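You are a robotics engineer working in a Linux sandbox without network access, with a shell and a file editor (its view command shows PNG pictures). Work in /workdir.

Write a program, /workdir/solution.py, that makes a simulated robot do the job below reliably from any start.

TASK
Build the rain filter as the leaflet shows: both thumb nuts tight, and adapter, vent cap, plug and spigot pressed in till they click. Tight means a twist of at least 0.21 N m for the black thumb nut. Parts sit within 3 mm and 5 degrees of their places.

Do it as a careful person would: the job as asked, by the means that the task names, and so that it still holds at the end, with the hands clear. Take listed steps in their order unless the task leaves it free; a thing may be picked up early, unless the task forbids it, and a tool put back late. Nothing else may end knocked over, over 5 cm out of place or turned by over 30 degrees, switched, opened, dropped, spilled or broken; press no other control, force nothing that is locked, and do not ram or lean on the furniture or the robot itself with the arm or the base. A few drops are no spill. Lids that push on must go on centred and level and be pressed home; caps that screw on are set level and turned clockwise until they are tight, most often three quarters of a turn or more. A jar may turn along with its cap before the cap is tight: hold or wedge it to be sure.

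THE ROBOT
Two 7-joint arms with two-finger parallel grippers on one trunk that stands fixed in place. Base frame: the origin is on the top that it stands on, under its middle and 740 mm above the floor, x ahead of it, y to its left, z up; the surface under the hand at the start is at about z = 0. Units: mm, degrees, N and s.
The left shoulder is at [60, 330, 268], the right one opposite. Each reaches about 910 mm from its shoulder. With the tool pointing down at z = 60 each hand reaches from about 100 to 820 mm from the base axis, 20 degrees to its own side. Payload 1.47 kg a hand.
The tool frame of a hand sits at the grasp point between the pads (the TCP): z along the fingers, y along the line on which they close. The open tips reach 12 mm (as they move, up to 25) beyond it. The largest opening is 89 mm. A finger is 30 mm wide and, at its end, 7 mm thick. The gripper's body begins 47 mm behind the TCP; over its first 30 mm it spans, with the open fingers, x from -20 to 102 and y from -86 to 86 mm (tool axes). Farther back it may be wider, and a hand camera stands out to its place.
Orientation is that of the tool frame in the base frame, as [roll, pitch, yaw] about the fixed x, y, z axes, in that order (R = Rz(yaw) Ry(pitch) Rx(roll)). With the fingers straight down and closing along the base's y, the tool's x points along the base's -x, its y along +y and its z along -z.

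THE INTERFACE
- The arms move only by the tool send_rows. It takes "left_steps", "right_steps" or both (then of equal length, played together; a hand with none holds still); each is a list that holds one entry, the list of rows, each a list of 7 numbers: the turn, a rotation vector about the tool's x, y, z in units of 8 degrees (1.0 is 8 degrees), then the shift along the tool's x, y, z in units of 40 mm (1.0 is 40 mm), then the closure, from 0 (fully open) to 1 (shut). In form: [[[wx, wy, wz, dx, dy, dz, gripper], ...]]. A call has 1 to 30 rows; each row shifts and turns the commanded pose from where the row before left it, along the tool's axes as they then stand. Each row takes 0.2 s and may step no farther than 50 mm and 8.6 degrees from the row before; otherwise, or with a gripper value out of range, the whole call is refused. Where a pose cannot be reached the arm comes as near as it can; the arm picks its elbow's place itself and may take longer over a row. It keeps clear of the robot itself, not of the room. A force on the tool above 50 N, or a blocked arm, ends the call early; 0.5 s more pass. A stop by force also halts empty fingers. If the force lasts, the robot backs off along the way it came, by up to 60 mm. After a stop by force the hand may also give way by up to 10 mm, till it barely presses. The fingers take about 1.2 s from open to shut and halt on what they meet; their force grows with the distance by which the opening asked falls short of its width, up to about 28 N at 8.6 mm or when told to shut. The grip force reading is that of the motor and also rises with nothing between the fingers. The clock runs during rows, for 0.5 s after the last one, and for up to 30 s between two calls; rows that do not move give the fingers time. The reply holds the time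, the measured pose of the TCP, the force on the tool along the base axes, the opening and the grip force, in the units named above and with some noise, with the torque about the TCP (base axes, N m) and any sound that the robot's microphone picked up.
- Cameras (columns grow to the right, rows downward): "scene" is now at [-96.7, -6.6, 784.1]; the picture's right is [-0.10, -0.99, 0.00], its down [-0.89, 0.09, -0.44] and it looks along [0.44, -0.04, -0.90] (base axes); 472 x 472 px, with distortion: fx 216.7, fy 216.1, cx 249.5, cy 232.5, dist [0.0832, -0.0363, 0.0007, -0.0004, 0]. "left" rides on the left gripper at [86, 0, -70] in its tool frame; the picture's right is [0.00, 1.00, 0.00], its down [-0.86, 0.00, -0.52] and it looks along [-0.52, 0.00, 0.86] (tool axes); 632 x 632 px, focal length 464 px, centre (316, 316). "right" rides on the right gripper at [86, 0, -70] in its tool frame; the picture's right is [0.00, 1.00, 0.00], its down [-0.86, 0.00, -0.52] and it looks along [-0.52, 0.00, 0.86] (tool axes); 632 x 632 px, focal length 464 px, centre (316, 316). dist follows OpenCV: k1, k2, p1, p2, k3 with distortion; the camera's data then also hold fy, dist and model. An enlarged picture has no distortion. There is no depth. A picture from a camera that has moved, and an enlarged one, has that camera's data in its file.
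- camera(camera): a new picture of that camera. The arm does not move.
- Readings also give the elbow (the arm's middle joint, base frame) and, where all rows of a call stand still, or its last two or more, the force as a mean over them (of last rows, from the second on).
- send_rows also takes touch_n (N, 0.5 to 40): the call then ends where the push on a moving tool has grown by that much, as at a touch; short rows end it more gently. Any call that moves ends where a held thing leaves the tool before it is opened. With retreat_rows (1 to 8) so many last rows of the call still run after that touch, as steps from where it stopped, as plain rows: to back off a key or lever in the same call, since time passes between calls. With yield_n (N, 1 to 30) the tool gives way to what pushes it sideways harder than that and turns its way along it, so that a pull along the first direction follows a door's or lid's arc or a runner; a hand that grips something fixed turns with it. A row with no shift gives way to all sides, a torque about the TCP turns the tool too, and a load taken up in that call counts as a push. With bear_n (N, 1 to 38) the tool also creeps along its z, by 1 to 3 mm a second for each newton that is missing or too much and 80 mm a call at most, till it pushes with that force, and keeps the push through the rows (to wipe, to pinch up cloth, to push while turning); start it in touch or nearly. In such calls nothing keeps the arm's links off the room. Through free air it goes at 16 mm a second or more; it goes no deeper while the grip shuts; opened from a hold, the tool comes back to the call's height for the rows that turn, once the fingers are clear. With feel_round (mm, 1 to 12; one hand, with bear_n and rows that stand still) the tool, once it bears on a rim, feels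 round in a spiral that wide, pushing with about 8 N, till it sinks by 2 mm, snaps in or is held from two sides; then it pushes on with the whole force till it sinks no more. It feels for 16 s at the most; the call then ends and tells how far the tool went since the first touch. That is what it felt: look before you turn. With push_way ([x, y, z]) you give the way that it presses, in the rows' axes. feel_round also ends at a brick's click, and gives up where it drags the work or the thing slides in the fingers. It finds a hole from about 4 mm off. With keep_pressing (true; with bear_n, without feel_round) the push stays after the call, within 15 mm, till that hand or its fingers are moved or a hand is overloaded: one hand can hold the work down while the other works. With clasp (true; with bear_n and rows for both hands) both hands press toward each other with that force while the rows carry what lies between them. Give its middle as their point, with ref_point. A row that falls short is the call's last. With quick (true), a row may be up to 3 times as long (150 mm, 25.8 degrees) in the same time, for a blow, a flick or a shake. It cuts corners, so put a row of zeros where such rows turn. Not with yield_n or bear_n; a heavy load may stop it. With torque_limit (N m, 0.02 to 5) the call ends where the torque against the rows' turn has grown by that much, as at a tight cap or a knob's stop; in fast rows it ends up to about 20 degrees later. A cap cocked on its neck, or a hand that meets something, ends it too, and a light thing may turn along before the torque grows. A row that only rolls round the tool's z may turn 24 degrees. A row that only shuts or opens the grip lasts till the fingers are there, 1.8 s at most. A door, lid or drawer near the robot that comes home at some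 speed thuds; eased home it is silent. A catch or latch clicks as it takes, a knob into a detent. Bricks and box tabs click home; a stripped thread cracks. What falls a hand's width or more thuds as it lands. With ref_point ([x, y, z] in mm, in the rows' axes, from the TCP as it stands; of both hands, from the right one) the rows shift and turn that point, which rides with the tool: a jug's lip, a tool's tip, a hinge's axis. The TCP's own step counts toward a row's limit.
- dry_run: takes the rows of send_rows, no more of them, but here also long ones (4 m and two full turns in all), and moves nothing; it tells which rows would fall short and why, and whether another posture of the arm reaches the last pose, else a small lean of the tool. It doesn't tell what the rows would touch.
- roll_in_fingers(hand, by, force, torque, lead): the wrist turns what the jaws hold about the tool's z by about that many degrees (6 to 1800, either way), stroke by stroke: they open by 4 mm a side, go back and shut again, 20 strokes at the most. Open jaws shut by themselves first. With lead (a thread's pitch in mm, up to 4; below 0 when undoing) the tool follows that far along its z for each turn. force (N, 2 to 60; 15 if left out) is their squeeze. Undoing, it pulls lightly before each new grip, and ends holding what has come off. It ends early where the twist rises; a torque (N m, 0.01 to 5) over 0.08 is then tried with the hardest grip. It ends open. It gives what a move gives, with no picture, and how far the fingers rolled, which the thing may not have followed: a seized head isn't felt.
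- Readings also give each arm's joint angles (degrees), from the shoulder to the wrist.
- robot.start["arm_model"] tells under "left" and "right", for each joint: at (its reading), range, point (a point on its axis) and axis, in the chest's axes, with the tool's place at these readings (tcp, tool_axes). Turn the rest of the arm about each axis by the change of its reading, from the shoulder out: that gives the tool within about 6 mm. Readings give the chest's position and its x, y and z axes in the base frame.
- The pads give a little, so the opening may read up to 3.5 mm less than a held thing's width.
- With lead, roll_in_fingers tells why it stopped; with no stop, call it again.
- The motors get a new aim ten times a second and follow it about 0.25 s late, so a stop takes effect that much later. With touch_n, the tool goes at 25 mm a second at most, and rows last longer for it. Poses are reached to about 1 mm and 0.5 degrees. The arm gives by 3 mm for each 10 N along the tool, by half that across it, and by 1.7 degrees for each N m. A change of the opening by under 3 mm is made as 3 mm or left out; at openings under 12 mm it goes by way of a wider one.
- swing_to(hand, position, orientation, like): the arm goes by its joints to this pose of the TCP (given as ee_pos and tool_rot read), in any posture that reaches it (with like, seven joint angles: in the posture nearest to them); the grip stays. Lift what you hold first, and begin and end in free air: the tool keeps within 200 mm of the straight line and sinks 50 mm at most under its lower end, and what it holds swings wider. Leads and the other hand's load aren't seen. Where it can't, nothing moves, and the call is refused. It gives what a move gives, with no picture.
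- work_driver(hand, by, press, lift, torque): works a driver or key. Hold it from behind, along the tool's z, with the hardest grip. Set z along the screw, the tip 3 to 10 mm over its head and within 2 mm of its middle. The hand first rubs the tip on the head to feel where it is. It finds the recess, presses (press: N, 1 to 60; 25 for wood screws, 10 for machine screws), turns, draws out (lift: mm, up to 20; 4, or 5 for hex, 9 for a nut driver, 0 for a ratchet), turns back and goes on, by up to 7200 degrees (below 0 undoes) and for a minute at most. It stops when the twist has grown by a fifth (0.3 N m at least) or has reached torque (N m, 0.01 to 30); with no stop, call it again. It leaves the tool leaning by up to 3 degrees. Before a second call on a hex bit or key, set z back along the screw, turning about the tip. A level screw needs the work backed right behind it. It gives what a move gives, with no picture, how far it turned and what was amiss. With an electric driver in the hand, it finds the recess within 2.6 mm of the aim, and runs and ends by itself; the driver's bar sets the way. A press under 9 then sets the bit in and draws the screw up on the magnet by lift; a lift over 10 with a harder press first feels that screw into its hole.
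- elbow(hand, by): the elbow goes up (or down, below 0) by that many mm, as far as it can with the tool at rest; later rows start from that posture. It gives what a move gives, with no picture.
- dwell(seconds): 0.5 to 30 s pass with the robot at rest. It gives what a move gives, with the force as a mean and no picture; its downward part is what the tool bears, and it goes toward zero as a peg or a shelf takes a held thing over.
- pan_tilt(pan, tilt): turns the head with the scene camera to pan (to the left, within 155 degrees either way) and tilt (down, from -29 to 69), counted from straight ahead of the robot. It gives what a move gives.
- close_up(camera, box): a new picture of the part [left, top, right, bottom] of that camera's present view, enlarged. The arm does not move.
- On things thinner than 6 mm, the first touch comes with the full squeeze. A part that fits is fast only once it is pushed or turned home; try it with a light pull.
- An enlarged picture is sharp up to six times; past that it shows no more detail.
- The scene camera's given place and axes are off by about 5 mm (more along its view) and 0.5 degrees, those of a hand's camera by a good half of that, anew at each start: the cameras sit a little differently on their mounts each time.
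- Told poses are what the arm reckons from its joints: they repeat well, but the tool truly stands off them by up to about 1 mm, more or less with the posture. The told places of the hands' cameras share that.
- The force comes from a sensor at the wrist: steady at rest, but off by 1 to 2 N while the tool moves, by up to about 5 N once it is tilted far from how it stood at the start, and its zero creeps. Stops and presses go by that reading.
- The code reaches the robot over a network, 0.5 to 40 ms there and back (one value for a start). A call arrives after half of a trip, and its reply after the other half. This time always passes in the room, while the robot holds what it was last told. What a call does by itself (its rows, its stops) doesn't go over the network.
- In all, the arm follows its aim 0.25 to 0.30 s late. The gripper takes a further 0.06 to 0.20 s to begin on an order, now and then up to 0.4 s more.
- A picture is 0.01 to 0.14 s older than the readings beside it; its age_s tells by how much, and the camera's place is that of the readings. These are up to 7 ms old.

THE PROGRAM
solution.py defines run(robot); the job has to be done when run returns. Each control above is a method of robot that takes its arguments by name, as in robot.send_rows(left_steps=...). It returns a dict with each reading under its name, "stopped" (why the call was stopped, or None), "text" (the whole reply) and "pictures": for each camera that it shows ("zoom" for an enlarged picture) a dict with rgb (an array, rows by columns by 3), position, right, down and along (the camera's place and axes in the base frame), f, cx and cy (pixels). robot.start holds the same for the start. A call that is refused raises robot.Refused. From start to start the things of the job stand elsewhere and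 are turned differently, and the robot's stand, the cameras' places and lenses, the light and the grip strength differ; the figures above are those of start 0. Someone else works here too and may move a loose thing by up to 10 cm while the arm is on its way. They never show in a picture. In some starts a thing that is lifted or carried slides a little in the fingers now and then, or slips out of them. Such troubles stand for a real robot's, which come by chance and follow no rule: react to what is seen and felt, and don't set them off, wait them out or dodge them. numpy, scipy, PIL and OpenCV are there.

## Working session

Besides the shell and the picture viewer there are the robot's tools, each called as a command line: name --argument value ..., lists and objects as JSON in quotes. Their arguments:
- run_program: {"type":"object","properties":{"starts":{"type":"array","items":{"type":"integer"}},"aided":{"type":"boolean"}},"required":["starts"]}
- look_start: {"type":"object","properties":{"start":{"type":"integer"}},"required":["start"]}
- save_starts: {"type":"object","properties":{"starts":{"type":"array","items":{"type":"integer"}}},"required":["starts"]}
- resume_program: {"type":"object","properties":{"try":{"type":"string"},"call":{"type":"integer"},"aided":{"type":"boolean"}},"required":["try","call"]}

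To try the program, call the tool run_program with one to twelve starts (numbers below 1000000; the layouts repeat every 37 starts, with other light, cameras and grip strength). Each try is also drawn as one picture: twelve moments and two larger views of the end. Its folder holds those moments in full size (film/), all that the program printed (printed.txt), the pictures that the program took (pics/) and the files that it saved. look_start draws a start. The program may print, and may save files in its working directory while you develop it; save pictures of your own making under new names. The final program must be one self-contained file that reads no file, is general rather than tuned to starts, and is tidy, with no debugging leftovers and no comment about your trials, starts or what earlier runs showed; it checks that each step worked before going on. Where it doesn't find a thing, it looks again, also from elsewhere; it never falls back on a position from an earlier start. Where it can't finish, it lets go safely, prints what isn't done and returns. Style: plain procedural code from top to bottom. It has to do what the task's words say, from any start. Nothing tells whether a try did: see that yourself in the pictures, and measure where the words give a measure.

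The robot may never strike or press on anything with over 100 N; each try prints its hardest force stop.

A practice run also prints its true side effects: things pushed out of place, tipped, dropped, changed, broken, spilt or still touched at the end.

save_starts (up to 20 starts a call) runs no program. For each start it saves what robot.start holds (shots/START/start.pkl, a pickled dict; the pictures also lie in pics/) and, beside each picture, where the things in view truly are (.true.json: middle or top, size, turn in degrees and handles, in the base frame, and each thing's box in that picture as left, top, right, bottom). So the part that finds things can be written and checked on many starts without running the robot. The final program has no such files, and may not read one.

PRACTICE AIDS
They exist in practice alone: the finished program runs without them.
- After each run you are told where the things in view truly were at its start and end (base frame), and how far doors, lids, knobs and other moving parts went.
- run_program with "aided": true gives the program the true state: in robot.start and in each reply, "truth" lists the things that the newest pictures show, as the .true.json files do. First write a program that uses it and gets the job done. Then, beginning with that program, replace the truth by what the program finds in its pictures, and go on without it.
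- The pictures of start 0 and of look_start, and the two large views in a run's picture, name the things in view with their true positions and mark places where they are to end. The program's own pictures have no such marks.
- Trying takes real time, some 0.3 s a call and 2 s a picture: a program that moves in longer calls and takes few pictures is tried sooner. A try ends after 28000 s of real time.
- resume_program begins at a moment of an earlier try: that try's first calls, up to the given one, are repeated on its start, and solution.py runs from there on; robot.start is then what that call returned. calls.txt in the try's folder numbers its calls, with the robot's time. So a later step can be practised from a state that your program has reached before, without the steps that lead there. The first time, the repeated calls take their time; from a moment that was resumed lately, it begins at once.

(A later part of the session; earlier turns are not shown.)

```bash
cd /workdir && cat src/f_fitting.py src/g_finding.py src/h_looking.py
```

```text
# ---------------------------------------------------------------- fitting shapes to pictures

def picture_from(shot, eye, robot):
    """A picture with its brightness evened out, the camera's pose and the shape of the robot's parts that may be in it."""
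    rgb = cv2.GaussianBlur(shot["rgb"].astype(np.float32), (0, 0), 0.7)
    return SimpleNamespace(rgb=rgb / np.median(rgb[::4, ::4]), eye=eye, robot=robot, f=shot["f"],
                           middle=np.array([shot["cx"], shot["cy"]]) - 0.5, size=np.array(rgb.shape[1::-1]))


def project(picture, points):
    local = (points - picture.eye[:3, 3]) @ picture.eye[:3, :3]
    return local[..., :2] / np.maximum(local[..., 2:], 1e-3) * picture.f + picture.middle


def in_picture(picture, pixels):
    return ((pixels > 3) & (pixels < picture.size - 4)).all(-1)


def sample(image, pixels):
    return cv2.remap(image, pixels.astype(np.float32), None, cv2.INTER_LINEAR, borderMode=cv2.BORDER_REPLICATE)


def visible_outline(picture, shape, hiders, step=None):
    eye = picture.eye[:3, 3]
    points, tangents = outline(shape, eye, step or max(np.linalg.norm(shape[0]["at"][:3, 3] - eye) * 5 / picture.f, 1.2))
    keep = in_picture(picture, project(picture, points))
    keep[keep] = in_sight(points[keep], eye, shape + hiders)
    return points[keep], tangents[keep]


def edge_profiles(picture, points, tangents, pose, reach):
    """How strong an edge lies at each half pixel across the outline, and how the outline moves with the pose."""
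    pixels = project(picture, points)
    along = unit(project(picture, points + 0.1 * tangents) - pixels)
    across = along[:, ::-1] * (-1, 1)
    line = pixels[:, None] + across[:, None] * np.arange(-reach - 0.5, reach + 0.6, 0.5)[:, None]
    values = sum(sample(picture.rgb, line + k * along[:, None]) for k in (-2, 0, 2)) / 3
    strength = np.linalg.norm(values[:, 2:] - values[:, :-2], axis=2)
    ways = [np.tile(axis, (len(points), 1)) for axis in pose[:3, :3].T]
    ways += [np.cross(np.radians(axis), points - pose[:3, 3]) for axis in pose[:3, :3].T]
    return strength, np.transpose([((project(picture, points + 0.01 * way) - pixels) * across).sum(1) / 0.01 for way in ways])


def belief(strength):
    """From 0 to 1, how surely this is an edge."""
    return strength ** 2 / (strength ** 2 + 0.06 ** 2)


def rough_step(strength, slopes, gone, spread):
    """By narrowing random tries, the step of the pose that puts most of the outline on edges."""
    rng, rows, reach = np.random.default_rng(0), np.arange(len(slopes)), strength.shape[1] // 2
    mean, scatter = np.zeros(6), np.diag(spread ** 2)
    ridges = belief(strength) * (strength >= ndimage.maximum_filter1d(strength, 3))
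    for blur in (5, 3.5, 2.5, 2):
        near = ndimage.gaussian_filter1d(ndimage.maximum_filter1d(ridges, int(blur) * 2 - 1), blur / 2)
        near[:, [0, -1]] = near.mean()
        tries = np.vstack([mean, rng.multivariate_normal(mean, scatter, 900)])
        hits = near[rows, np.clip(np.rint(2 * tries @ slopes.T).astype(int) + reach, 0, 2 * reach)]
        best = tries[np.argsort(0.012 * (((gone + tries) / spread) ** 2).sum(1) - hits.mean(1))[:40]]
        mean, scatter = best[0], np.cov(best.T)
    return mean


def nearest_edges(strength):
    """For each profile, the offset of the edge that counts and the belief in it."""
    reach, rows = strength.shape[1] // 2, np.arange(len(strength))
    offsets = np.arange(1 - reach, reach) / 2
    before, here, after = strength[:, :-2], strength[:, 1:-1], strength[:, 2:]
    ridges = here * (here >= before) * (here > after)
    best = (ridges * np.exp(-(offsets / reach * 3) ** 2)).argmax(1)
    a, b, c = before[rows, best], here[rows, best], after[rows, best]
    return offsets[best] + np.clip(0.25 * (a - c) / np.minimum(a - 2 * b + c, -1e-9), -0.3, 0.3), belief(ridges[rows, best])


def fit(sights, pose, spread, search=12):
    """The pose, within about spread of this one, at which a shape's outline lies on the edges in pictures, and the
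    share of the outline that does. Each sight is a picture, the shape and what else may hide it."""
    spread, gone, share = np.array(spread, float), np.zeros(6), 0.0
    for reach in ([search] if search else []) + [3, 2, 2]:
        if reach > 2:
            traced, outlines = pose, [(picture, *visible_outline(picture, placed(shape, pose), hiders)) for picture, shape, hiders in sights]
        since = pose @ inverse(traced)
        profiles = [edge_profiles(picture, carry(since, points), tangents @ since[:3, :3].T, pose, reach)
                    for picture, points, tangents in outlines if len(points)]
        if sum(len(slopes) for strength, slopes in profiles) < 10:
            return pose, 0.0
        strength, slopes = (np.vstack(part) for part in zip(*profiles))
        if reach > 3:
            step = rough_step(strength, slopes, gone, spread)
        else:
            (offsets, sure), step = nearest_edges(strength), np.zeros(6)
            for k in range(8):
                weight = sure / (1 + ((offsets - slopes @ step) / (reach * 0.3)) ** 2) * min(0.5, 60 / len(sure))
                step = np.linalg.solve((slopes.T * weight) @ slopes + np.diag(spread ** -2.0), (slopes.T * weight) @ offsets - gone / spread ** 2)
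            share = np.mean(sure * np.exp(-((offsets - slopes @ step) / 1.2) ** 2))
        pose, gone = nudged(pose, step), gone + step
    return pose, share


def edge_images(picture):
    """For eight directions, how much more each place has an edge that runs that way than any other; at half size."""
    small = cv2.resize(picture.rgb, None, fx=0.5, fy=0.5, interpolation=cv2.INTER_AREA)
    across, down = np.gradient(small, axis=(1, 0))
    ways = np.array([belief(np.linalg.norm(down * float(np.cos(a)) - across * float(np.sin(a)), axis=2) / 2)
                     for a in np.arange(8) * np.pi / 8])
    blur = max(1.3, 1.2 * picture.f / picture.eye[2, 3])
    return [cv2.GaussianBlur(way, (0, 0), blur) * blur for way in ways - ways.mean(0)]


def sweep(pictures, shape, poses, xs, ys, step, from_above=False):
    """Each pose shifted over the bench to where most of the shape's outline lies on edges, with a score for it."""
    offsets = np.stack(np.meshgrid(xs, ys, [0]), -1).reshape(-1, 1, 3)
    scores = np.zeros((len(poses), len(offsets)))
    for picture in pictures:
        edges = np.array(edge_images(picture))
        for row, pose in zip(scores, poses):
            solids, eye = placed(shape, pose), pose[:3, 3] + 900 * UP if from_above else picture.eye[:3, 3]
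            points, tangents = outline(solids, eye, step)
            seen = in_sight(points, eye, solids)
            along = (project(picture, points + tangents) - project(picture, points))[seen]
            way = np.rint(np.arctan2(along[:, 1], along[:, 0]) / np.pi * 8).astype(int) % 8
            pixels = project(picture, offsets + points[seen])
            cells = np.clip(pixels / 2, 0, picture.size // 2 - 1).astype(int)
            row += (edges[way, cells[..., 1], cells[..., 0]] * in_picture(picture, pixels)).mean(1)
    return [(frame(offsets[row.argmax(), 0]) @ pose, row.max()) for row, pose in zip(scores, poses)]


# ---------------------------------------------------------------- finding things in pictures

# Round which place, seen from the housing, and how far along x and y each big thing is looked for.
SURROUNDINGS = {"lid": (shift(150, 0, STAND_TOP), (60, 100)), "rack": (shift(90, 270), (100, 80)),
                "board": (shift(60, -280), (100, 80)), "leaflet": (shift(260), (100, 200))}
FLOORS = (0.0, 8.0, FLOOR, STAND_TOP, RIM + 5)
# Red over green and green over blue as logarithms; then how much it counts to be brighter than the bench.
GREEN, BLACK, WHITE = (-0.5, 0.45, 0), (0, -0.03, -1), (0.02, 0, 1)
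COLOURS = {"ball": (0.71, 0.78, 0), "basket": GREEN, "lid": (-0.04, -0.06, 0),
           "coarse screen": (0.25, 0.95, 0), "fine screen": (-0.35, -0.45, 0), "weir plate": (0.03, 0, -0.5),
           "plug": (0.96, 0.08, 0), "spigot": GREEN, "first nut": BLACK, "second nut": BLACK,
           "adapter": WHITE, "vent cap": WHITE}
SKINS = {name: skin(SHAPES[name], 8 if name == "lid" else 4) for name in COLOURS}
MIDDLES = {name: (points.min(0) + points.max(0)) / 2 for name, points in SKINS.items()}
SURE, LIKELY = 0.45, 0.27


def resting(name, tipped, count, span=360):
    """A part on the bench at the origin, tipped in one way and turned in several."""
    points = carry(tipped, SKINS[name])
    low, high = points.min(0), points.max(0)
    return [turn(z=span * k / count) @ shift(*-(low + high)[:2] / 2, -low[2]) @ tipped for k in range(count)]


UPRIGHT, UPSIDE_DOWN, LYING = turn(), turn(x=180), turn(y=90)
REST_WAYS = {"basket": [(UPRIGHT, 1), (turn(y=87), 24), (UPSIDE_DOWN, 1)], "ball": [(UPRIGHT, 1)], "lid": [(UPRIGHT, 60)],
             "adapter": [(UPRIGHT, 15, 180), (UPSIDE_DOWN, 15, 180), (turn(x=78), 24), (turn(y=52), 24)],
             "vent cap": [(UPRIGHT, 1), (turn(y=30), 8), (LYING, 12), (UPSIDE_DOWN, 1)],
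             "plug": [(LYING, 18), (UPSIDE_DOWN, 1)], "spigot": [(LYING, 24), (UPRIGHT, 1)],
             **{name: [(UPRIGHT, 1), (UPSIDE_DOWN, 1), (LYING, 12)] for name in NUTS},
             **{name: [(turn(x=90), 30)] for name in SLOTS}}
RESTS = {name: [resting(name, *way) for way in ways] for name, ways in REST_WAYS.items()}


def likeness(rgb, name):
    """From 0 to 1, how well these colours suit a part."""
    red, blue, bright = COLOURS[name]
    logs = np.log(rgb + 0.08)
    off = np.hypot(logs[..., 0] - logs[..., 1] - red, logs[..., 1] - logs[..., 2] - blue) / (0.16 + 0.27 * np.hypot(red, blue))
    tone = bright * (logs.mean(-1) + 0.2)
    return np.exp(-off ** 2 / 2 - off ** 4 / 6) * (1 / (1 + np.exp(-4 * tone)) if bright else 1)


def hiders(job, picture, *names):
    """The shape of all else that may hide these things in a picture."""
    held = placed(SHAPES[job.held.name], tool(job, job.working) @ job.held.pose) if job.held and job.held.name not in names else []
    return picture.robot + held + room(job, without=[*names, "neighbours", "anything"])[len(BENCH):]


def shown(job, picture, name, points):
    """Which of these points near a thing the picture shows."""
    return in_picture(picture, project(picture, points)) & in_sight(points, picture.eye[:3, 3], hiders(job, picture, name))


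def match(job, name, pictures, pose, spread, axes=None):
    """Fit a part near a pose, with the spread along the base's or the given axes; give the pose and, from 0 to 1,
    how well its edges and colour agree with the pictures."""
    middle = frame(carry(pose, MIDDLES[name]), axes)
    own = inverse(middle) @ pose
    sights = [(picture, placed(SHAPES[name], own), hiders(job, picture, name)) for picture in pictures]
    scale = max(picture.f / np.linalg.norm(picture.eye[:3, 3] - middle[:3, 3]) for picture in pictures)
    middle, share = fit(sights, middle, spread, int(np.clip(2.5 * max(spread[:3]) * scale, 6, 40)))
    if len(sights) > 1:
        share = np.mean([fit([sight], middle, (0.6, 0.6, 0.6, 0.01, 0.01, 0.01), 0)[1] for sight in sights])
    pose, colours = middle @ own, []
    for picture, shape, others in sights:
        points = carry(pose, SKINS[name])
        points = points[in_picture(picture, project(picture, points))]
        points = points[in_sight(points, picture.eye[:3, 3], placed(shape, middle) + others)]
        colours += list(likeness(sample(picture.rgb, project(picture, points)[None])[0], name)) if len(points) else []
    return pose, share * np.sqrt(np.mean(sorted(colours)[len(colours) // 3:])) if len(colours) > 10 else 0.0


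def match_resting(job, name, pictures, pose):
    """Fit a part as it rests there, or tilted or raised if that agrees clearly better. To float or to sink costs."""
    level = match(job, name, pictures, pose, (3, 3, 0.2, 0.3, 0.3, 6))
    loose = match(job, name, pictures, pose, (3, 3, 3, 8, 8, 8))
    loose = match(job, name, pictures, loose[0], (1.5, 1.5, 1.5, 8, 8, 8))
    about, found = room(job, without=[name]), []
    for (pose, score), loss in ((level, 0.0), (loose, 0.05)):
        loss += 0.04 * max(abs(clearance(about, carry(pose, SKINS[name]))) - 2, 0)
        found.append((pose, score - loss - (distance(about, carry(pose, MIDDLES[name])) < 0)))
    return max(found, key=lambda each: each[1])


def lone_patches(image, narrow, long):
    """How much each place of an image stands out against most of a ring round it."""
    inner, outer = (cv2.GaussianBlur(image, (0, 0), narrow * part) for part in (0.2, 0.08))
    ring = np.rint(loop(*[long * 0.68] * 3, long * 0.4)[0]).astype(int)
    return inner - np.sort([np.roll(outer, way, (0, 1)) for way in ring], axis=0)[-4]


def blob_image(picture, name, size):
    """How much each place, at half size, looks like a patch of the part's colour and size, or like its dark hole."""
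    rgb, scale = picture.rgb[::2, ::2], picture.f / picture.eye[2, 3] / 2
    if name == "adapter":
        return lone_patches(-likeness(rgb, name), 41 * scale, 41 * scale)
    blob = lone_patches(likeness(rgb, name), size[:2].min() * scale, size[:2].max() * scale)
    return blob + 2 * lone_patches(-np.log(rgb.mean(2) + 0.08), 9 * scale, 9 * scale) if name in NUTS else blob


def likely_spots(job, name, pictures):
    """Places on the bench or on things where the part may rest, the likeliest first."""
    size = np.ptp(carry(RESTS[name][0][0], SKINS[name]), axis=0)
    blobs, spots, height = [blob_image(picture, name, size) for picture in pictures], [], size[2] * 0.6
    for picture, blob in zip(pictures, blobs):
        rows, columns = np.nonzero((blob == ndimage.maximum_filter(blob, 9)) & (blob > 0.02))
        best = np.argsort(-blob[rows, columns])[:40]
        rays = np.c_[(2 * np.c_[columns, rows][best] - picture.middle) / picture.f, np.ones(len(best))] @ picture.eye[:3, :3].T
        spots += [picture.eye[:3, 3] + rays * (floor + height - picture.eye[2, 3]) / rays[:, 2:] for floor in FLOORS]
    spots, about = np.vstack(spots), room(job, without=[name])
    flat = [solid for solid in about if solid["half"][:2].min() > 20 and not solid["wall"]]
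    spots = spots[(spots[:, 0] > -60) & (distance(about, spots) > 3) & (distance(flat, spots - (height - 1) * UP) > 0)
                  & (distance(flat, spots - (height + 1) * UP) < 0)]
    if not len(spots):
        return []
    seen = np.array([shown(job, picture, name, spots) for picture in pictures])
    values = np.array([sample(blob, project(picture, spots)[None] / 2)[0] for picture, blob in zip(pictures, blobs)]) * seen
    chosen = []
    for k in np.argsort(-values.sum(0) / (seen.sum(0) + 0.7)):
        if seen[:, k].any() and all(np.linalg.norm((spots[k] - spots[j]) * (1, 1, 3)) > 20 for j in chosen):
            chosen.append(k)
    return [spots[k] - height * UP for k in chosen[:6]]


def best_pictures(job, name, pictures, pose):
    """The three nearest pictures that show much of a part at this pose."""
    points = carry(pose, SKINS[name][::7])
    points = points[points[:, 2] >= np.median(points[:, 2])]
    good = [picture for picture in pictures if shown(job, picture, name, points).mean() > 0.4]
    return sorted(good, key=lambda picture: np.linalg.norm(picture.eye[:3, 3] - pose[:3, 3]))[:3]


def guesses(job, name, pictures, before):
    """Groups of poses that a part may have, the likeliest first, each with what it loses for being unusual."""
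    if before is not None:
        yield [before], -0.1 * (name in SLOTS)
    if name in SLOTS:
        yield [job.places["rack"] @ shift(0, y, 8) for y in (-42, 0, 42)], -0.1
    spots = likely_spots(job, name, pictures)
    steps = np.linspace(-0.4, 0.4, 29) * np.ptp(SKINS[name], axis=0).max().clip(max=100)
    for rank, rests in enumerate(RESTS[name]):
        for spot in spots:
            showing = best_pictures(job, name, pictures, frame(spot) @ rests[0])
            swept = sweep(showing, SHAPES[name], [frame(spot) @ rest for rest in rests], steps, steps, 4)
            yield [pose for pose, score in sorted(swept, key=lambda found: -found[1])[:3]], 0.05 * bool(rank)


def find_part(job, name, pictures):
    """Note where the pictures show a part resting; tell whether they do."""
    best, place = LIKELY, None
    for poses, loss in guesses(job, name, pictures, job.places.pop(name, None)):
        for pose in poses:
            showing = best_pictures(job, name, pictures, pose)
            pose, score = match_resting(job, name, showing, pose) if showing else (pose, 0.0)
            misses = sum(np.linalg.norm(miss - pose[:3, 3]) < 12 for miss in job.misses[name])
            score -= loss + 0.12 * misses + 0.05 * (len(showing) < min(2, len(pictures)))
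            if score > best:
                best, place = score, pose
        if best > SURE:
            break
    job.score = best
    if place is not None:
        job.places[name] = place
    return place is not None


def find_fixture(job, name, pictures, middle, reach):
    """Note where, within reach of a place, the outline of a big thing lies on the pictures' edges; tell whether it does."""
    swept = sweep(pictures, SHAPES[name], [middle @ turn(z=angle) for angle in range(-20, 21, 4)],
                  *(np.arange(-far, far + 1, 6) for far in reach), 14, from_above=True)
    sights = [(picture, SHAPES[name], hiders(job, picture, name)) for picture in pictures]
    pose, share = fit(sights, max(swept, key=lambda found: found[1])[0], (5, 5, 0.1, 0.01, 0.01, 2))
    job.score = share
    if share > 0.3:
        job.places[name] = pose
    return share > 0.3


# ---------------------------------------------------------------- looking about

def camera_pose(shot):
    return frame(shot["position"], np.transpose([shot["right"], shot["down"], shot["along"]]))


def snap(job):
    return job.robot.camera(camera=job.working)["pictures"][job.working]


def look(job):
    """A picture by the working hand's camera."""
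    hand = job.working
    links = [ball(radius, frame(place)) for side, arm in job.arms.items()
             for link, radius, place in zip(arm["ball_link"], arm["ball_radius"], link_balls(arm, posture(job, side))[0]) if link < 4]
    return picture_from(snap(job), tool(job, hand) @ job.mounts[hand], placed(finger_shape(width(job, hand)), tool(job, hand)) + links)


def calibrate(job):
    """Correct the working camera's place on its hand by where the finger tips show at three openings."""
    hand, sights = job.working, []
    for opening in (15, 50, OPEN):
        set_grip(job, opening)
        sights.append((picture_from(snap(job), job.mounts[hand], []), pad_shape(width(job, hand)), finger_shape(width(job, hand))[1::4]))
    pose, share = fit(sights, frame(), (3, 3, 4, 0.3, 0.3, 0.3), 36)
    if share > 0.35:
        job.mounts[hand] = inverse(pose) @ job.mounts[hand]
        job.calibrated.add(hand)


def view(job, target, far, hands=HANDS, tilt=0.0, bearing=0.0):
    """Bring a camera to look at a point, from above or tilted toward a bearing if it can; give its picture in a list."""
    wanted = (turn(z=bearing) @ turn(y=tilt))[:3, 2]
    ways = [turn()] + [spin @ turn(y=lean) for lean in (15, 30, 45) for spin in spins(8)]
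    aims = np.array([frame(target) @ way @ spin @ turn(x=180) @ shift(z=-far) for way in ways for spin in spins(8)])
    options = []
    for hand in hands:
        poses = aims @ inverse(job.mounts[hand] @ turn(x=10))
        obstacles = room(job) + arm_shape(job, other(hand), PARKED)
        angles, costs = reach(job, hand, poses, obstacles)
        costs += (np.degrees(np.arccos(np.clip(-aims[:, :3, 2] @ wanted, -1, 1))) / 12) ** 2 + (hand != job.working) * 2
        costs += np.abs((angles - posture(job, hand)) * JOINT_WEIGHT).max(1) / 40
        costs[clearance(obstacles, carry_each(poses, hand_points(OPEN, 10))) < 20] = np.inf
        options += [(costs[k], hand, angles[k]) for k in np.argsort(costs)[:3] if np.isfinite(costs[k])]
    for cost, hand, angles in sorted(options, key=lambda option: option[0]):
        try:
            work_with(job, hand)
            travel(job, hand, angles)
        except Trouble as trouble:
            print("trying another view:", trouble)
            continue
        if hand not in job.calibrated:
            calibrate(job)
        set_grip(job, OPEN)
        return [look(job)]
    return []


def view_bench(job, tilt=0.0, bearing=0.0):
    """Pictures of the bench all round the housing."""
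    spots = [(x * way, y, 0) for y, way in ((210, 1), (-50, -1), (-320, 1)) for x in (195, 0, -195)]
    return [picture for spot in spots
            for picture in view(job, carry(job.places["housing"] @ shift(35), spot), 400, tilt=tilt, bearing=bearing)]


def survey(job):
    """Find the housing, what stands round it and the parts."""
    job.places["anything"], pictures = frame(), []
    for ahead in (330, 430, 230):
        for hand, side in (("right", -1), ("left", 1)):
            for y in (450, 150):
                pictures += view(job, (ahead, side * y, 0), 560, [hand])
        if "housing" in job.places or find_fixture(job, "housing", pictures, shift(290), (120, 600)):
            if all(name in job.places or find_fixture(job, name, pictures, job.places["housing"] @ middle, reach)
                   for name, (middle, reach) in SURROUNDINGS.items()):
                break
    else:
        raise Trouble("the housing and the things round it were not found")
    del job.places["anything"]
    job.places.update(stand=shift(z=-STAND_TOP) @ job.places["lid"], neighbours=job.places["housing"])
    pictures = view_bench(job)
    for name in COLOURS:
        if name != "lid":
            find_part(job, name, pictures)


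def search(job, name):
    """Look for a part where it was last, then from all sides of that place, then all over the bench."""
    near, pictures = job.last_seen.get(name), []
    for tilt, bearing in [(0, 0), (30, 180), (30, 60), (30, -60)] if near is not None else []:
        pictures += view(job, near * (1, 1, 0), 330, tilt=tilt, bearing=bearing)
        if len(pictures) > 1 and find_part(job, name, pictures):
            return
    for tilt, bearing in ((0, 0), (30, 90), (30, -90)):
        if find_part(job, name, view_bench(job, tilt, bearing)):
            return
    raise Trouble("it is nowhere to be seen")
```

```bash
cd /workdir && cat src/i_steps.py; cat dev/logger.py dev/truth.py dev/data.py dev/lib.py dev/sub.py dev/plan_all.py dev/why.py dev/mont.py
```

```text
# ---------------------------------------------------------------- taking and placing a part

NUT_PITCH, NUT_TRAVEL = 1.25, 7.5
# In the leaflet's order: what takes the part, its pose there at the first touch, how deep it goes in, from how far it comes.
SEATS = {
    "basket": ("housing", shift(0, BASKET_Y, FLOOR), 14, 85),
    "ball": ("housing", shift(0, BALL_Y, 57), 8, 70),
    **{name: ("housing", shift(0, y, FLOOR), RIM - FLOOR, 100) for name, y in SLOTS.items()},
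    "lid": ("housing", shift(z=RIM), 20, 45),
    **{name: ("housing", shift(0, side * STUD_Y, RIM + 5 + NUT_TRAVEL), 7, 35) for name, side in zip(NUTS, (1, -1))},
    "adapter": ("lid", shift(0, BASKET_Y, 8.3), 14, 35),
    "vent cap": ("lid", shift(0, BALL_Y, 7.3), 10, 35),
    **{name: ("housing", port @ shift(z=1.8), 12, 25) for name, port in PORTS.items()},
}


def seat_of(job, name):
    anchor, pose, depth, lead = SEATS[name]
    pose = job.places[anchor] @ pose
    return SimpleNamespace(pose=pose, way=-pose[:3, 2], depth=depth, lead=lead, seat=True)


def change(name, before, after):
    """How far a part's middle has moved between two poses, and by how many degrees it has turned."""
    return (np.linalg.norm(carry(after, MIDDLES[name]) - carry(before, MIDDLES[name])),
            np.linalg.norm(turn_of(inverse(before) @ after)) * (name != "ball"))


def approach(job, option):
    """Bring a hand, opened as far as needed, to where it hovers before a pose."""
    work_with(job, option.hand)
    if width(job, option.hand) > option.opening + 3:
        set_grip(job, option.opening)
    travel(job, option.hand, option.backed)
    job.way_back, job.tried = option.pose @ shift(z=-HOVER), option.pose
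    set_grip(job, option.opening)


def withdraw(job):
    """Back the hand straight out of its work."""
    job.way_back = tool(job, job.working) @ shift(z=-HOVER)
    glide(job, job.way_back)


def forget(job, name, place):
    job.places.pop(name, None)
    job.last_seen[name] = place


def check_place(job, name, pictures):
    """Look again at a part that is about to be taken; it has to be about where it was."""
    before = job.places[name]
    if not best_pictures(job, name, pictures, before):
        return
    if not find_part(job, name, pictures):
        job.misses[name].append(before[:3, 3])
        forget(job, name, before[:3, 3])
        raise Trouble("it is not where it was")
    moved, turned = change(name, before, job.places[name])
    if moved > 5 or turned > 8:
        raise Trouble("it lies otherwise than it seemed to")


def holding(job):
    return abs(width(job, job.working) - job.held.span) < 3.5


def take(job, name, plan):
    """Pick a part up."""
    hand, grip, pictures = plan.take.hand, plan.grip, []
    approach(job, plan.take)
    job.places[name] = plan.take.pose @ inverse(grip.pose)
    for back in (HOVER, 25):
        glide(job, job.places[name] @ grip.pose @ shift(z=-back), 0.7)
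        pictures.append(look(job))
        check_place(job, name, pictures)
    aim = job.places[name] @ grip.pose
    glide(job, aim @ shift(z=-25), 0.4)
    if feel_toward(job, aim) > 3.5:
        raise Trouble("the fingers met something on the way to it")
    set_grip(job, grip.span - 9)
    if abs(width(job, hand) - grip.span) > 3.5:
        set_grip(job, plan.take.opening)
        raise Trouble("the fingers did not close on it")
    at = tool(job, hand)
    centred = at @ frame((inverse(at) @ aim)[:3, 3] * (1, 0, 1)) @ inverse(grip.pose)
    ahead = unit(np.cross(at[:3, 1], UP))
    axes = np.transpose([ahead, at[:3, 1], np.cross(ahead, at[:3, 1])])
    pose, score = match(job, name, [look(job)], centred, (1.5, 0.1, 0.3, 0.1, 1.5, 0.1), axes)
    job.held = SimpleNamespace(name=name, span=grip.span, pose=inverse(at) @ (pose if score > LIKELY else centred))
    forget(job, name, at[:3, 3])
    job.way_back = shift(z=LIFT) @ at
    glide(job, job.way_back)


def check_hold(job, picture):
    """See whether the held part has slid in the fingers, and note where it now sits."""
    held, at = job.held, tool(job, job.working)
    if not holding(job):
        raise Trouble("it has left the fingers")
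    before = at @ held.pose
    pose, score = match(job, held.name, [picture], before, (0.15, 0.1, 0.15, 0.1, 0.3, 0.1), at[:3, :3])
    starts = [before]
    if score < SURE:
        pad = at @ shift(z=tip_reach(held.span) - 8)
        starts += [shift(z=-down) @ pad @ turn(y=lean) @ inverse(pad) @ before for down in (0, 4, 8) for lean in (-20, -10, 0, 10, 20)]
    for start in starts:
        slid, slid_score = match(job, held.name, [picture], start, (2, 0.1, 2, 0.1, 5, 0.1), at[:3, :3])
        if slid_score - 0.06 > score:
            pose, score = slid, slid_score - 0.06
    held.pose = inverse(at) @ pose
    moved, turned = change(held.name, before, pose)
    if moved > 3 or turned > 4:
        raise Trouble("it has slid in the fingers")


def check_housing(job, picture):
    """Correct where the housing stands, with all that is in it, by a close picture; give the correction."""
    names = ["housing", *job.seated]
    near = frame(picture.eye[:3, 3] + picture.eye[:3, 2] * 150)
    shape = [solid for name in names for solid in placed(SHAPES[name], inverse(near) @ job.places[name])]
    pose, share = fit([(picture, shape, hiders(job, picture, *names))], near, (1.2, 1.2, 0.6, 0.1, 0.1, 0.25), 12)
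    correction = pose @ inverse(near) if share > 0.25 else frame()
    job.places.update({name: correction @ job.places[name] for name in names})
    return correction


def put(job, goal):
    """Bring the held part to a goal, till it rests there, and let go."""
    held, hand = job.held, job.working
    option = plan_put(job, hand, held.name, held_grip(job), goal)
    if not option:
        raise Trouble("this grip does not suit its place")
    place = option.pose @ held.pose
    travel(job, hand, option.lifted)
    job.way_back, job.tried = frame(-goal.way * goal.lead) @ option.pose, option.pose

    def aim(back):
        return frame(-goal.way * back) @ place @ inverse(held.pose)

    for back in (goal.lead, goal.depth + 5):
        glide(job, aim(back), 0.6)
        picture = look(job)
        check_hold(job, picture)
        if goal.seat:
            place = check_housing(job, picture) @ place
    glide(job, aim(goal.depth + 5), 0.2)
    nudge(job, np.zeros(3))
    unloaded, beyond = force(job, hand), 0 if held.name == "ball" and goal.seat else 4
    short = feel_toward(job, aim(-beyond)) - beyond
    if short > 3.5 and goal.seat and holding(job):
        send(job, [STILL] * 3, bear_n=8, feel_round=3, push_way=(tool(job, hand)[:3, :3].T @ goal.way).tolist())
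        short = (aim(0) - tool(job, hand))[:3, 3] @ goal.way
    ease(job, unloaded)
    if not holding(job):
        raise Trouble("it has left the fingers")
    if short > 3.5:
        raise Trouble("it does not go in")
    set_grip(job, option.opening)
    job.held, job.places[held.name] = None, place
    withdraw(job)


def held_grip(job):
    return SimpleNamespace(pose=inverse(job.held.pose), span=job.held.span)


def free_places(job, name):
    """Goals on the bench, with room round them and not far from the housing, where a part can be set down."""
    spots = carry(job.places["housing"], [(x, y, 0) for x in range(-160, 241, 20) for y in range(-400, 361, 20)])
    spots = spots[distance(room(job, without=[name])[len(BENCH):], spots + 10 * UP) > np.ptp(SKINS[name], axis=0).max() / 2 + 35]
    chosen = []
    for spot in sorted(spots, key=lambda spot: np.linalg.norm(spot - (330, 0, 0))):
        if all(np.linalg.norm(spot - earlier) > 90 for earlier in chosen):
            chosen.append(spot)
    return [SimpleNamespace(pose=frame(spot) @ rest, way=-UP, depth=10, lead=40, seat=False)
            for rests in RESTS[name] for spot in chosen[:4] for rest in rests[::max(len(rests) // 3, 1)]]


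def plan_fetch(job, name):
    """How to take a part for its seat. Where no grip suits both, how to take it to a better place, and that place."""
    seat = seat_of(job, name)
    if plan := plan_move(job, name, takes_of(job, name, job.places[name]), seat):
        return plan, None
    takes = list(takes_of(job, name, job.places[name]))
    for goal in free_places(job, name):
        if (plan := plan_move(job, name, takes, goal)) and plan_move(job, name, takes_of(job, name, goal.pose), seat):
            return plan, goal
    raise Trouble("no hand can take it")


def fetch(job, name):
    """Get a part into a hand, in a grip that suits its seat."""
    for attempt in range(3):
        if name not in job.places:
            search(job, name)
        plan, better_place = plan_fetch(job, name)
        take(job, name, plan)
        if not better_place:
            return
        put(job, better_place)
    raise Trouble("no grip suits its place")


def set_down(job):
    """Put the held part on a free place of the bench."""
    for goal in free_places(job, job.held.name):
        if plan_put(job, job.working, job.held.name, held_grip(job), goal):
            return put(job, goal)
    raise Trouble("there is no place to set it down")


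def check_seat(job, name, deeper=0.0):
    """See that a part sits in its seat, so much deeper than at the first touch."""
    picture = look(job)
    check_housing(job, picture)
    seat = min(seat_of(job, name).pose @ shift(z=-deeper) @ SYMMETRY[name], key=lambda pose: change(name, pose, job.places[name])[1])
    pose, score = match(job, name, [picture], seat, (1, 1, 1, 1, 1, 1))
    moved, turned = change(name, seat, pose)
    job.score = score, moved, turned
    if score < 0.2 or moved > 3 or turned > 5:
        raise Trouble("it does not sit in its place")
    job.places[name] = pose if name == "lid" else seat


# ---------------------------------------------------------------- pressing and screwing

def presses_at(height, opening, leans, spin=0.0, upright=0.0):
    """Ways to set the finger tips, or their leading edges, 5 mm off a part's face at this height."""
    return [SimpleNamespace(span=opening, cost=abs(abs(lean) - upright) / 10,
                            pose=shift(z=height + 5) @ turn(z=spin) @ turn(x=180) @ turn(y=lean) @ shift(14.5 * np.sign(lean), 0, -tip_reach(opening)))
            for lean in leans]


PRESSES = {"adapter": presses_at(43, 48, both_ways(0, 15, 30)) + presses_at(43, 71, both_ways(0, 15, 30), 90),
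           "vent cap": presses_at(18.6, 0, both_ways(0, 20, 40)),
           "plug": presses_at(22, 0, both_ways(40, 55, 70, 82), upright=70),
           "spigot": presses_at(22, 16, both_ways(55, 70, 82), upright=70)}
HARDEST_PUSH = 47.0


def press(job, name):
    """Press a part home with the finger tips, till it clicks."""
    way = seat_of(job, name).way
    option, grip = plan_reach(job, name, job.places[name], PRESSES[name], (0.0,), -3 * way)
    job.places[name] = option.pose @ inverse(grip.pose)
    approach(job, option)
    glide(job, job.places[name] @ grip.pose @ shift(z=-25), 0.7)
    check_housing(job, look(job))
    ready = job.places[name] @ grip.pose
    glide(job, ready @ shift(z=-25), 0.3)
    if feel_toward(job, ready) > 2:
        raise Trouble("the fingers met something on the way to it")
    nudge(job, np.zeros(3))
    unloaded, clicks = force(job, option.hand), job.clicks
    feel_toward(job, frame(way * 9) @ ready)
    for stroke in range(25):
        load = force(job, option.hand) - unloaded
        push = -load @ way
        if job.clicks > clicks or push > HARDEST_PUSH or (tool(job, option.hand) - ready)[:3, 3] @ way > 16:
            break
        if nudge(job, way * np.clip((HARDEST_PUSH + 1 - push) / 4, 0.6, 2.5) + (load + push * way) * 0.2):
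            break
    ease(job, unloaded)
    glide(job, ready)
    withdraw(job)
    if job.clicks == clicks:
        raise Trouble("it did not click")


NUT_GRIP, NUT_FREE, TIGHT = 20.0, 38.0, 0.26


def roll_rows(angle, down=0.0, step=23.9):
    count = int(abs(angle) / step) + 1
    return [[0, 0, angle / count, 0, 0, down / count]] * count


def roll_range(job, option):
    """The widest range of clockwise wrist angles through which the hand can roll freely at an option."""
    arm, rolls = job.arms[option.hand], np.arange(-120, 121, 10)
    angles = np.c_[np.tile(option.angles[:6], (len(rolls), 1)), rolls * arm["clockwise"]]
    obstacles = room(job, without=NUTS) + arm_shape(job, other(option.hand), PARKED)
    free = (link_room(arm, angles, obstacles) > 5) & (clearance(obstacles, carry_each(tool_poses(arm, angles), skin(hand_shape(OPEN)[8:], 14))) > 5)
    runs = ndimage.label(free)[0]
    if not free.any():
        raise Trouble("the hand has no room to turn it")
    widest = rolls[runs == np.bincount(runs[free]).argmax()]
    return widest[0], widest[-1]


def screw(job, name):
    """Run a thumb nut down its stud, stroke by stroke, and tighten it."""
    option, grip = plan_reach(job, name, job.places[name], grips_at(10, 29.4, (0,), (4,)), (NUT_FREE - 29.4,), 10 * UP)
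    hand, (first, last) = option.hand, roll_range(job, option)
    job.places[name] = option.pose @ inverse(grip.pose)
    approach(job, option)
    glide(job, job.places[name] @ grip.pose @ shift(z=-25), 0.7)
    check_housing(job, look(job))
    glide(job, job.places[name] @ grip.pose @ shift(z=-25), 0.2)
    if feel_toward(job, job.places[name] @ grip.pose) > 2:
        raise Trouble("the fingers met something on the way to it")
    lowest = (seat_of(job, name).pose @ shift(z=-NUT_TRAVEL) @ grip.pose)[2, 3]

    def wrist():
        return posture(job, hand)[6] * job.arms[hand]["clockwise"]

    def regrip(opening):
        if send(job, [[*STILL, NUT_FREE]] + roll_rows(first - wrist()) + [STILL, [*STILL, opening]]):
            raise Trouble("the hand was stopped: " + job.now["stopped"])

    turned = 0.0
    while turned < 360 * (NUT_TRAVEL / NUT_PITCH + 3):
        regrip(NUT_GRIP)
        begin = wrist()
        down = min((last - begin) / 360 * NUT_PITCH, max(tool(job, hand)[2, 3] - lowest, 0))
        stopped = send(job, [[0, 0, 0, 0, 0, 0.8]] + roll_rows(last - begin, down), torque_limit=0.15)
        turned += wrist() - begin
        if stopped and turned > 360 * (NUT_TRAVEL / NUT_PITCH - 1.5):
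            break
        send(job, [[0, 0, 0, 0, 0, -0.8, NUT_FREE]])
    firm = 0
    for attempt in range(4):
        regrip(0)
        twists = []
        while wrist() < last - 12 and sum(twist > TIGHT for twist in twists) < 4 and len(twists) < 14:
            send(job, roll_rows(8, step=3))
            twists.append(job.now[hand + "_ft_torque"][2])
        firm += max(twists, default=0) > TIGHT
        if firm == 2:
            break
    set_grip(job, NUT_FREE)
    withdraw(job)
    job.places[name] = job.places[name] @ shift(z=lowest - (job.places[name] @ grip.pose)[2, 3])
    if not firm:
        raise Trouble("it did not get tight")


# ---------------------------------------------------------------- the job

def recover(job):
    """After trouble, note a part that has left the fingers and bring the hand back to free air."""
    hand = job.working
    job.failures += [job.tried] if job.tried is not None else []
    job.tried = None
    if job.held and not holding(job):
        forget(job, job.held.name, tool(job, hand)[:3, 3])
        job.held = None
    try:
        if job.way_back is not None:
            glide(job, job.way_back)
    except Trouble as trouble:
        print("backing off:", trouble)


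def mount(job, name):
    """Put one part in its place and make it fast, trying again after trouble."""
    for attempt in range(10):
        try:
            if name not in job.seated:
                if job.held and attempt % 3 == 0:
                    set_down(job)
                if not job.held:
                    fetch(job, name)
                clicks = job.clicks
                put(job, seat_of(job, name))
                check_seat(job, name, 19.0 if name == "ball" else 0.0)
                job.seated.append(name)
            if name in PRESSES and job.clicks == clicks:
                press(job, name)
                check_seat(job, name, 1.5)
            if name in NUTS:
                screw(job, name)
                check_seat(job, name, NUT_TRAVEL)
            return
        except Trouble as trouble:
            print(f"{name}: {trouble}")
            recover(job)
    raise Trouble(f"the {name} could not be fitted")


def let_go(job):
    """End with empty hands, clear of the filter."""
    try:
        if job.held:
            set_down(job)
        for hand in (job.working, other(job.working)):
            park(job, hand)
    except Trouble as trouble:
        print("clearing the hands:", trouble)


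def run(robot):
    start = robot.start
    job = SimpleNamespace(robot=robot, now=start, arms={hand: describe_arm(start, hand) for hand in HANDS}, working="right",
                          openings=dict.fromkeys(HANDS, OPEN), mounts={}, calibrated=set(), places={}, held=None, seated=[],
                          clicks=0, way_back=None, tried=None, failures=[], last_seen={}, misses={name: [] for name in SEATS})
    for hand in HANDS:
        job.mounts[hand] = inverse(tool(job, hand)) @ camera_pose(start["pictures"][hand])
    to_do = list(SEATS)
    try:
        survey(job)
        while to_do:
            mount(job, to_do[0])
            to_do.pop(0)
    except Trouble as trouble:
        print("giving up:", trouble)
    let_go(job)
    print("not done: " + ", ".join(to_do) if to_do else "the rain filter is built")

import pickle as _pickle
class Logged:
    def __init__(s,robot):
        s._r=robot; s.start=robot.start; s.Refused=robot.Refused; s.n=0; s.f=open('log.pkl','wb'); s.truth=robot.start.get('truth',[])
        s.put('start',{},robot.start)
    def put(s,name,a,r):
        _pickle.dump((s.n,name,a,{k:v for k,v in r.items() if k!='pictures'}),s.f); s.f.flush()
    def __getattr__(s,name):
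        def f(**a):
            s.n+=1
            try: r=getattr(s._r,name)(**a)
            except s._r.Refused as e: s.put(name,a,{'refused':str(e)}); raise
            s.put(name,a,r); s.truth=r.get('truth',s.truth); return r
        return f
TRUE={'weir plate':'weir plate','coarse screen':'coarse screen','fine screen':'fine screen','leaf basket':'basket','float ball':'ball','filter lid':'lid',
 'downspout adapter':'adapter','vent cap':'vent cap','drain plug':'plug','hose spigot':'spigot','filter leaflet':'leaflet','black thumb nut':'first nut'}
MID={'basket':36,'ball':0,'lid':13.5,'adapter':21.5,'vent cap':9.5,'plug':4.5,'spigot':14,'first nut':8,'second nut':8,'weir plate':36,'coarse screen':36,'fine screen':36}
def true_places(things):
    P={}
    for t in things:
        n=TRUE.get(t['name'])
        if not n: continue
        if n=='first nut' and n in P: n='second nut'
        c=np.array(t['centre'],float)
        if n=='leaflet': P[n]=shift(c[0],c[1])@turn(z=t['yaw']+90)@shift(-96.5); continue
        R=turn(z=t['yaw'])@turn(x=t['tilt'])@turn(z=90)
        if n=='ball': R=np.eye(4)
        P[n]=frame(c)@R@shift(z=-MID[n])
        if t['tilt']==0 and n not in('ball',): P[n][2,3]=t['foot_top_z'][0]
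    return P
def true_fixtures(P):
    H=shift(260,round(P['lid'][1,3]))
    return {'housing':H,'stand':H@shift(130),'rack':H@shift(105,260),'board':H@shift(45,-268),'neighbours':H}
def goals(H):
    L=H@shift(z=RIM)
    G={'basket':(H@shift(0,BASKET_Y,FLOOR),-85*UP),'ball':(H@shift(0,BALL_Y,50.5),-75*UP)}
    for n,y in SLOTS.items(): G[n]=(H@shift(0,y,FLOOR),-85*UP)
    G['lid']=(L,-35*UP)
    G['first nut']=(L@shift(0,STUD_Y,3),-35*UP); G['second nut']=(L@shift(0,-STUD_Y,3),-35*UP)
    G['adapter']=(L@shift(0,BASKET_Y,3),-35*UP); G['vent cap']=(L@shift(0,BALL_Y,3),-35*UP)
    for n,p in PORTS.items(): G[n]=(H@p,np.array([25.,0,0]))
    return G
exec(open('/workdir/dev/lib.py').read())
from PIL import Image
import os
def read_log(run):
    out=[]
    with open(f'/workdir/runs/{run}/log.pkl','rb') as f:
        while True:
            try: out.append(pickle.load(f))
            except EOFError: return out
def shot_of(f):
    j=json.load(open(f[:-4]+'.json')); j['rgb']=np.array(Image.open(f).convert('RGB')); return j
def pose_of(r,h): return frame(r[h+'_ee_pos'],Rotation.from_euler('xyz',r[h+'_tool_rot'],degrees=True).as_matrix())
NOM=frame((86,0,-70),turn(y=-31)[:3,:3]@turn(z=90)[:3,:3])
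def load_run(run):
    log=read_log(run); fs=sorted(f for f in glob.glob(f'/workdir/runs/{run}/pics/*.png') if not os.path.basename(f).startswith('000'))
    st=log[0][3]; told={h:inverse(pose_of(st,h))@camera_pose(json.load(open(f'/workdir/runs/{run}/pics/000_{h}.json'))) for h in HANDS}
    shots=[];now=st;T={}
    for n,name,a,r in log:
        for t in r.get('truth',[]): T.setdefault((t['name'],tuple(np.round(np.array(t['centre'])/8))if 'nut' in t['name'] else 0),t)
        if name=='camera':
            f=fs[len(shots)]; h=a['camera']; s=shot_of(f); s.update(file=f,hand=h,opening=now[h+'_grip_width'],tool=pose_of(now,h),ctool=camera_pose(s)@inverse(NOM),truth=r.get('truth'),n=n,now=now); shots.append(s)
        elif 'time_s' in r and 'left_ee_pos' in r: now=r
    return SimpleNamespace(start=st,told=told,shots=shots,things=list(T.values()),log=log,run=run)
def pic_of(s,mount):
    p=picture_from(s,s['tool'],mount,s['opening']); p.shot=s; return p
def draw(p,shapes,hiders=[],step=2,k=1,gam=0.7,crop=None):
    im=cv2.resize((255*(p.shot['rgb']/255.)**gam).astype(np.uint8),None,fx=k,fy=k,interpolation=cv2.INTER_CUBIC)
    for i,sh in enumerate(shapes):
        P,t=visible_outline(p,sh,hiders,step)
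        for u,v in (project(p,P)+0.5)*k-0.5: cv2.circle(im,(int(round(u)),int(round(v))),1 if k>2 else 0,[(255,0,255),(0,255,255),(255,255,0)][i%3],-1)
    return im
def save(ims,cols,f='/workdir/v/a.png',sz=None):
    if sz: ims=[cv2.resize(i,(sz,sz),interpolation=cv2.INTER_AREA if i.shape[0]>sz else cv2.INTER_CUBIC) for i in ims]
    ims=ims+[ims[0]*0]*(-len(ims)%cols)
    Image.fromarray(np.vstack([np.hstack(ims[i:i+cols]) for i in range(0,len(ims),cols)])).save(f)
SURVEYS=[f'014_start{k}' for k in(3,7,14,16,19,25,27,29,31,34,4,13)]
def fingers_of(p): return placed(finger_shape(p.opening),p.tool)
def pic_of(s,mount,arms=None):
    rob=[]
    if arms:
        for h in HANDS: rob+=[ball(r,frame(p)) for r,p,l in zip(arms[h]['ball_radius'],link_balls(arms[h],s['now'][h+'_joint angles'])[0],arms[h]['ball_link']) if l<4]
    p=picture_from(s,s['tool']@mount,placed(finger_shape(s['opening']),s['tool'])+rob); p.shot=s; p.tool=s['tool']; p.opening=s['opening']; return p
def err(n,a,b):
    c=np.array([0,0,MID.get(n,0)]); d=carry(a,c)-carry(b,c); t=np.degrees(np.arccos(np.clip(a[:3,2]@b[:3,2],-1,1)))
    y=heading((inverse(b)@a)[:3,0]); y=(y+90)%180-90 if n in('adapter',*SLOTS,'lid','housing','leaflet') else 0
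    return f'd={np.round(d,1)} tilt={0 if n=="ball" else t:.0f} yaw={y:.1f}'
import glob, pickle, json, sys, time
exec(''.join(open(f).read() for f in sorted(glob.glob('/workdir/src/*.py'))))
exec(open('/workdir/dev/truth.py').read())
def start_of(k): return pickle.load(open(f'/workdir/shots/{k}/start.pkl','rb'))
def truth_of(k):
    out=[]
    for c in('scene','left','right'):
        for t in json.load(open(f'/workdir/shots/{k}/pics/000_{c}.true.json'))['things']:
            if not any(o['name']==t['name'] and o['centre']==t['centre'] for o in out): out.append(t)
    return out
def sub(p,*pairs):
    p=p if p.startswith('/') else '/workdir/src/'+p; s=open(p).read()
    for a,b in pairs:
        assert s.count(a)==1,(p,s.count(a),a); s=s.replace(a,b)
    open(p,'w').write(s)
def between(p,a,b,new):
    p=p if p.startswith('/') else '/workdir/src/'+p; s=open(p).read()
    i=s.index(a); j=s.index(b,i) if b else len(s); open(p,'w').write(s[:i]+new+s[j:])
exec(open('/workdir/dev/lib.py').read())
ks=list(range(37))[int(sys.argv[1])::int(sys.argv[2])] if len(sys.argv)==3 else list(map(int,sys.argv[3:]))[int(sys.argv[1])::int(sys.argv[2])]
for k in ks:
    st=start_of(k); P=true_places(truth_of(k)); P.update(true_fixtures(P))
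    for n in('plug','spigot'):
        if n in P and P[n][0,2]>0: P[n]=P[n]@shift(z=2*MID[n])@turn(x=180)
    job=SimpleNamespace(now=st,arms={h:describe_arm(st,h) for h in HANDS},places=P,held=None,working='right',failures=[])
    out=[];t=time.time()
    for n in SEATS:
        g=seat_of(job,n)
        if n not in P: pass
        else:
            try: p,s=plan_fetch(job,n); job.working=p.take.hand; out+=[f'{n[:4]}:{p.take.hand[0]}{p.grip.lean}/{p.cost:.0f}{"STAGED" if s else ""}']*int(p.cost>9 or bool(s))
            except Trouble: out.append(f'{n[:4]}:NONE{P[n][:3,3].round().astype(int).tolist()}')
        P[n]=g.pose
        try:
            if n in PRESSES: o,gr=plan_reach(job,n,P[n],PRESSES[n],(0.,),-3*g.way); out+=[f'[press {n[:4]} {o.hand[0]}{gr.cost:.1f}/{o.cost:.0f}]']*int(o.cost+gr.cost>5)
            if n in NUTS: o,gr=plan_reach(job,n,P[n],grips_at(10,29.4,(0,),(4,)),(8.6,),10*UP); r=roll_range(job,o); out+=[f'[screw {o.hand[0]}{o.cost:.0f} {r[0]}..{r[1]}]']*int(o.cost>5 or r[1]-r[0]<240)
        except Trouble as e: out.append(f'[{n} {e}!!]')
    print(k,int(P['housing'][1,3]),f'{time.time()-t:.0f}s',' '.join(out),flush=True)
exec(open('/workdir/dev/lib.py').read())
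np.set_printoptions(precision=1,suppress=True,linewidth=150)
def setup(k,upto):
    st=start_of(k); P=true_places(truth_of(k)); P.update(true_fixtures(P))
    for n in('plug','spigot'):
        if n in P and P[n][0,2]>0: P[n]=P[n]@shift(z=2*MID[n])@turn(x=180)
    job=SimpleNamespace(now=st,arms={h:describe_arm(st,h) for h in HANDS},places=P,held=None,working='right',failures=[])
    for n in SEATS:
        if n==upto: return job
        P[n]=seat_of(job,n).pose
def why(job,n,goal=None):
    P=job.places; g=goal or seat_of(job,n); ob=room(job,without=[n])
    near={m:round(float(clearance(placed(SHAPES[m],P[m]),carry(P[n],SKINS[n]))),1) for m in P if m!=n}
    print(n,(inverse(P['housing'])@P[n])[:3,3],'axis',P[n][:3,2],{m:v for m,v in near.items() if v<25})
    o=[]
    for grip in GRIPS[n]:
        t=hand_options(job,n,P[n],grip,ob,(22.,13.,7.),40*UP); p=hand_options(job,n,g.pose,grip,ob,(12.,6.),-g.way*g.lead/2)
        if len(t[0]): o.append(f"{grip.lean}:{len(t[0])}{''.join(h[0] for h in HANDS if best_option(job,h,t,ob,LIFT*UP))}>{len(p[0])}{''.join(h[0] for h in HANDS if best_option(job,h,p,ob,-g.way*g.lead))}")
    print('   ',' '.join(o))
if __name__=='__main__' and len(sys.argv)>1 and ':' in sys.argv[1]:
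  for a in sys.argv[1:]:
    k,n=a.split(':'); print(k,end=' '); why(setup(int(k),n),n)
import sys
from PIL import Image, ImageDraw
out=sys.argv[1]; cols=int(sys.argv[2]); fs=sys.argv[3:]
import os
sz=int(os.environ.get('SZ',632))
W=Image.new('RGB',(cols*sz,((len(fs)+cols-1)//cols)*sz))
for i,f in enumerate(fs):
    im=Image.open(f).convert('RGB'); k=sz/max(im.size); im=im.resize((int(im.size[0]*k),int(im.size[1]*k)),Image.LANCZOS)
    g=float(os.environ.get('GAM',1))
    if g!=1: im=im.point(lambda v:int(255*(v/255)**g))
    ImageDraw.Draw(im).text((4,4),f[-28:],fill=(255,255,0))
    W.paste(im,((i%cols)*sz,(i//cols)*sz))
W.save(out)
```

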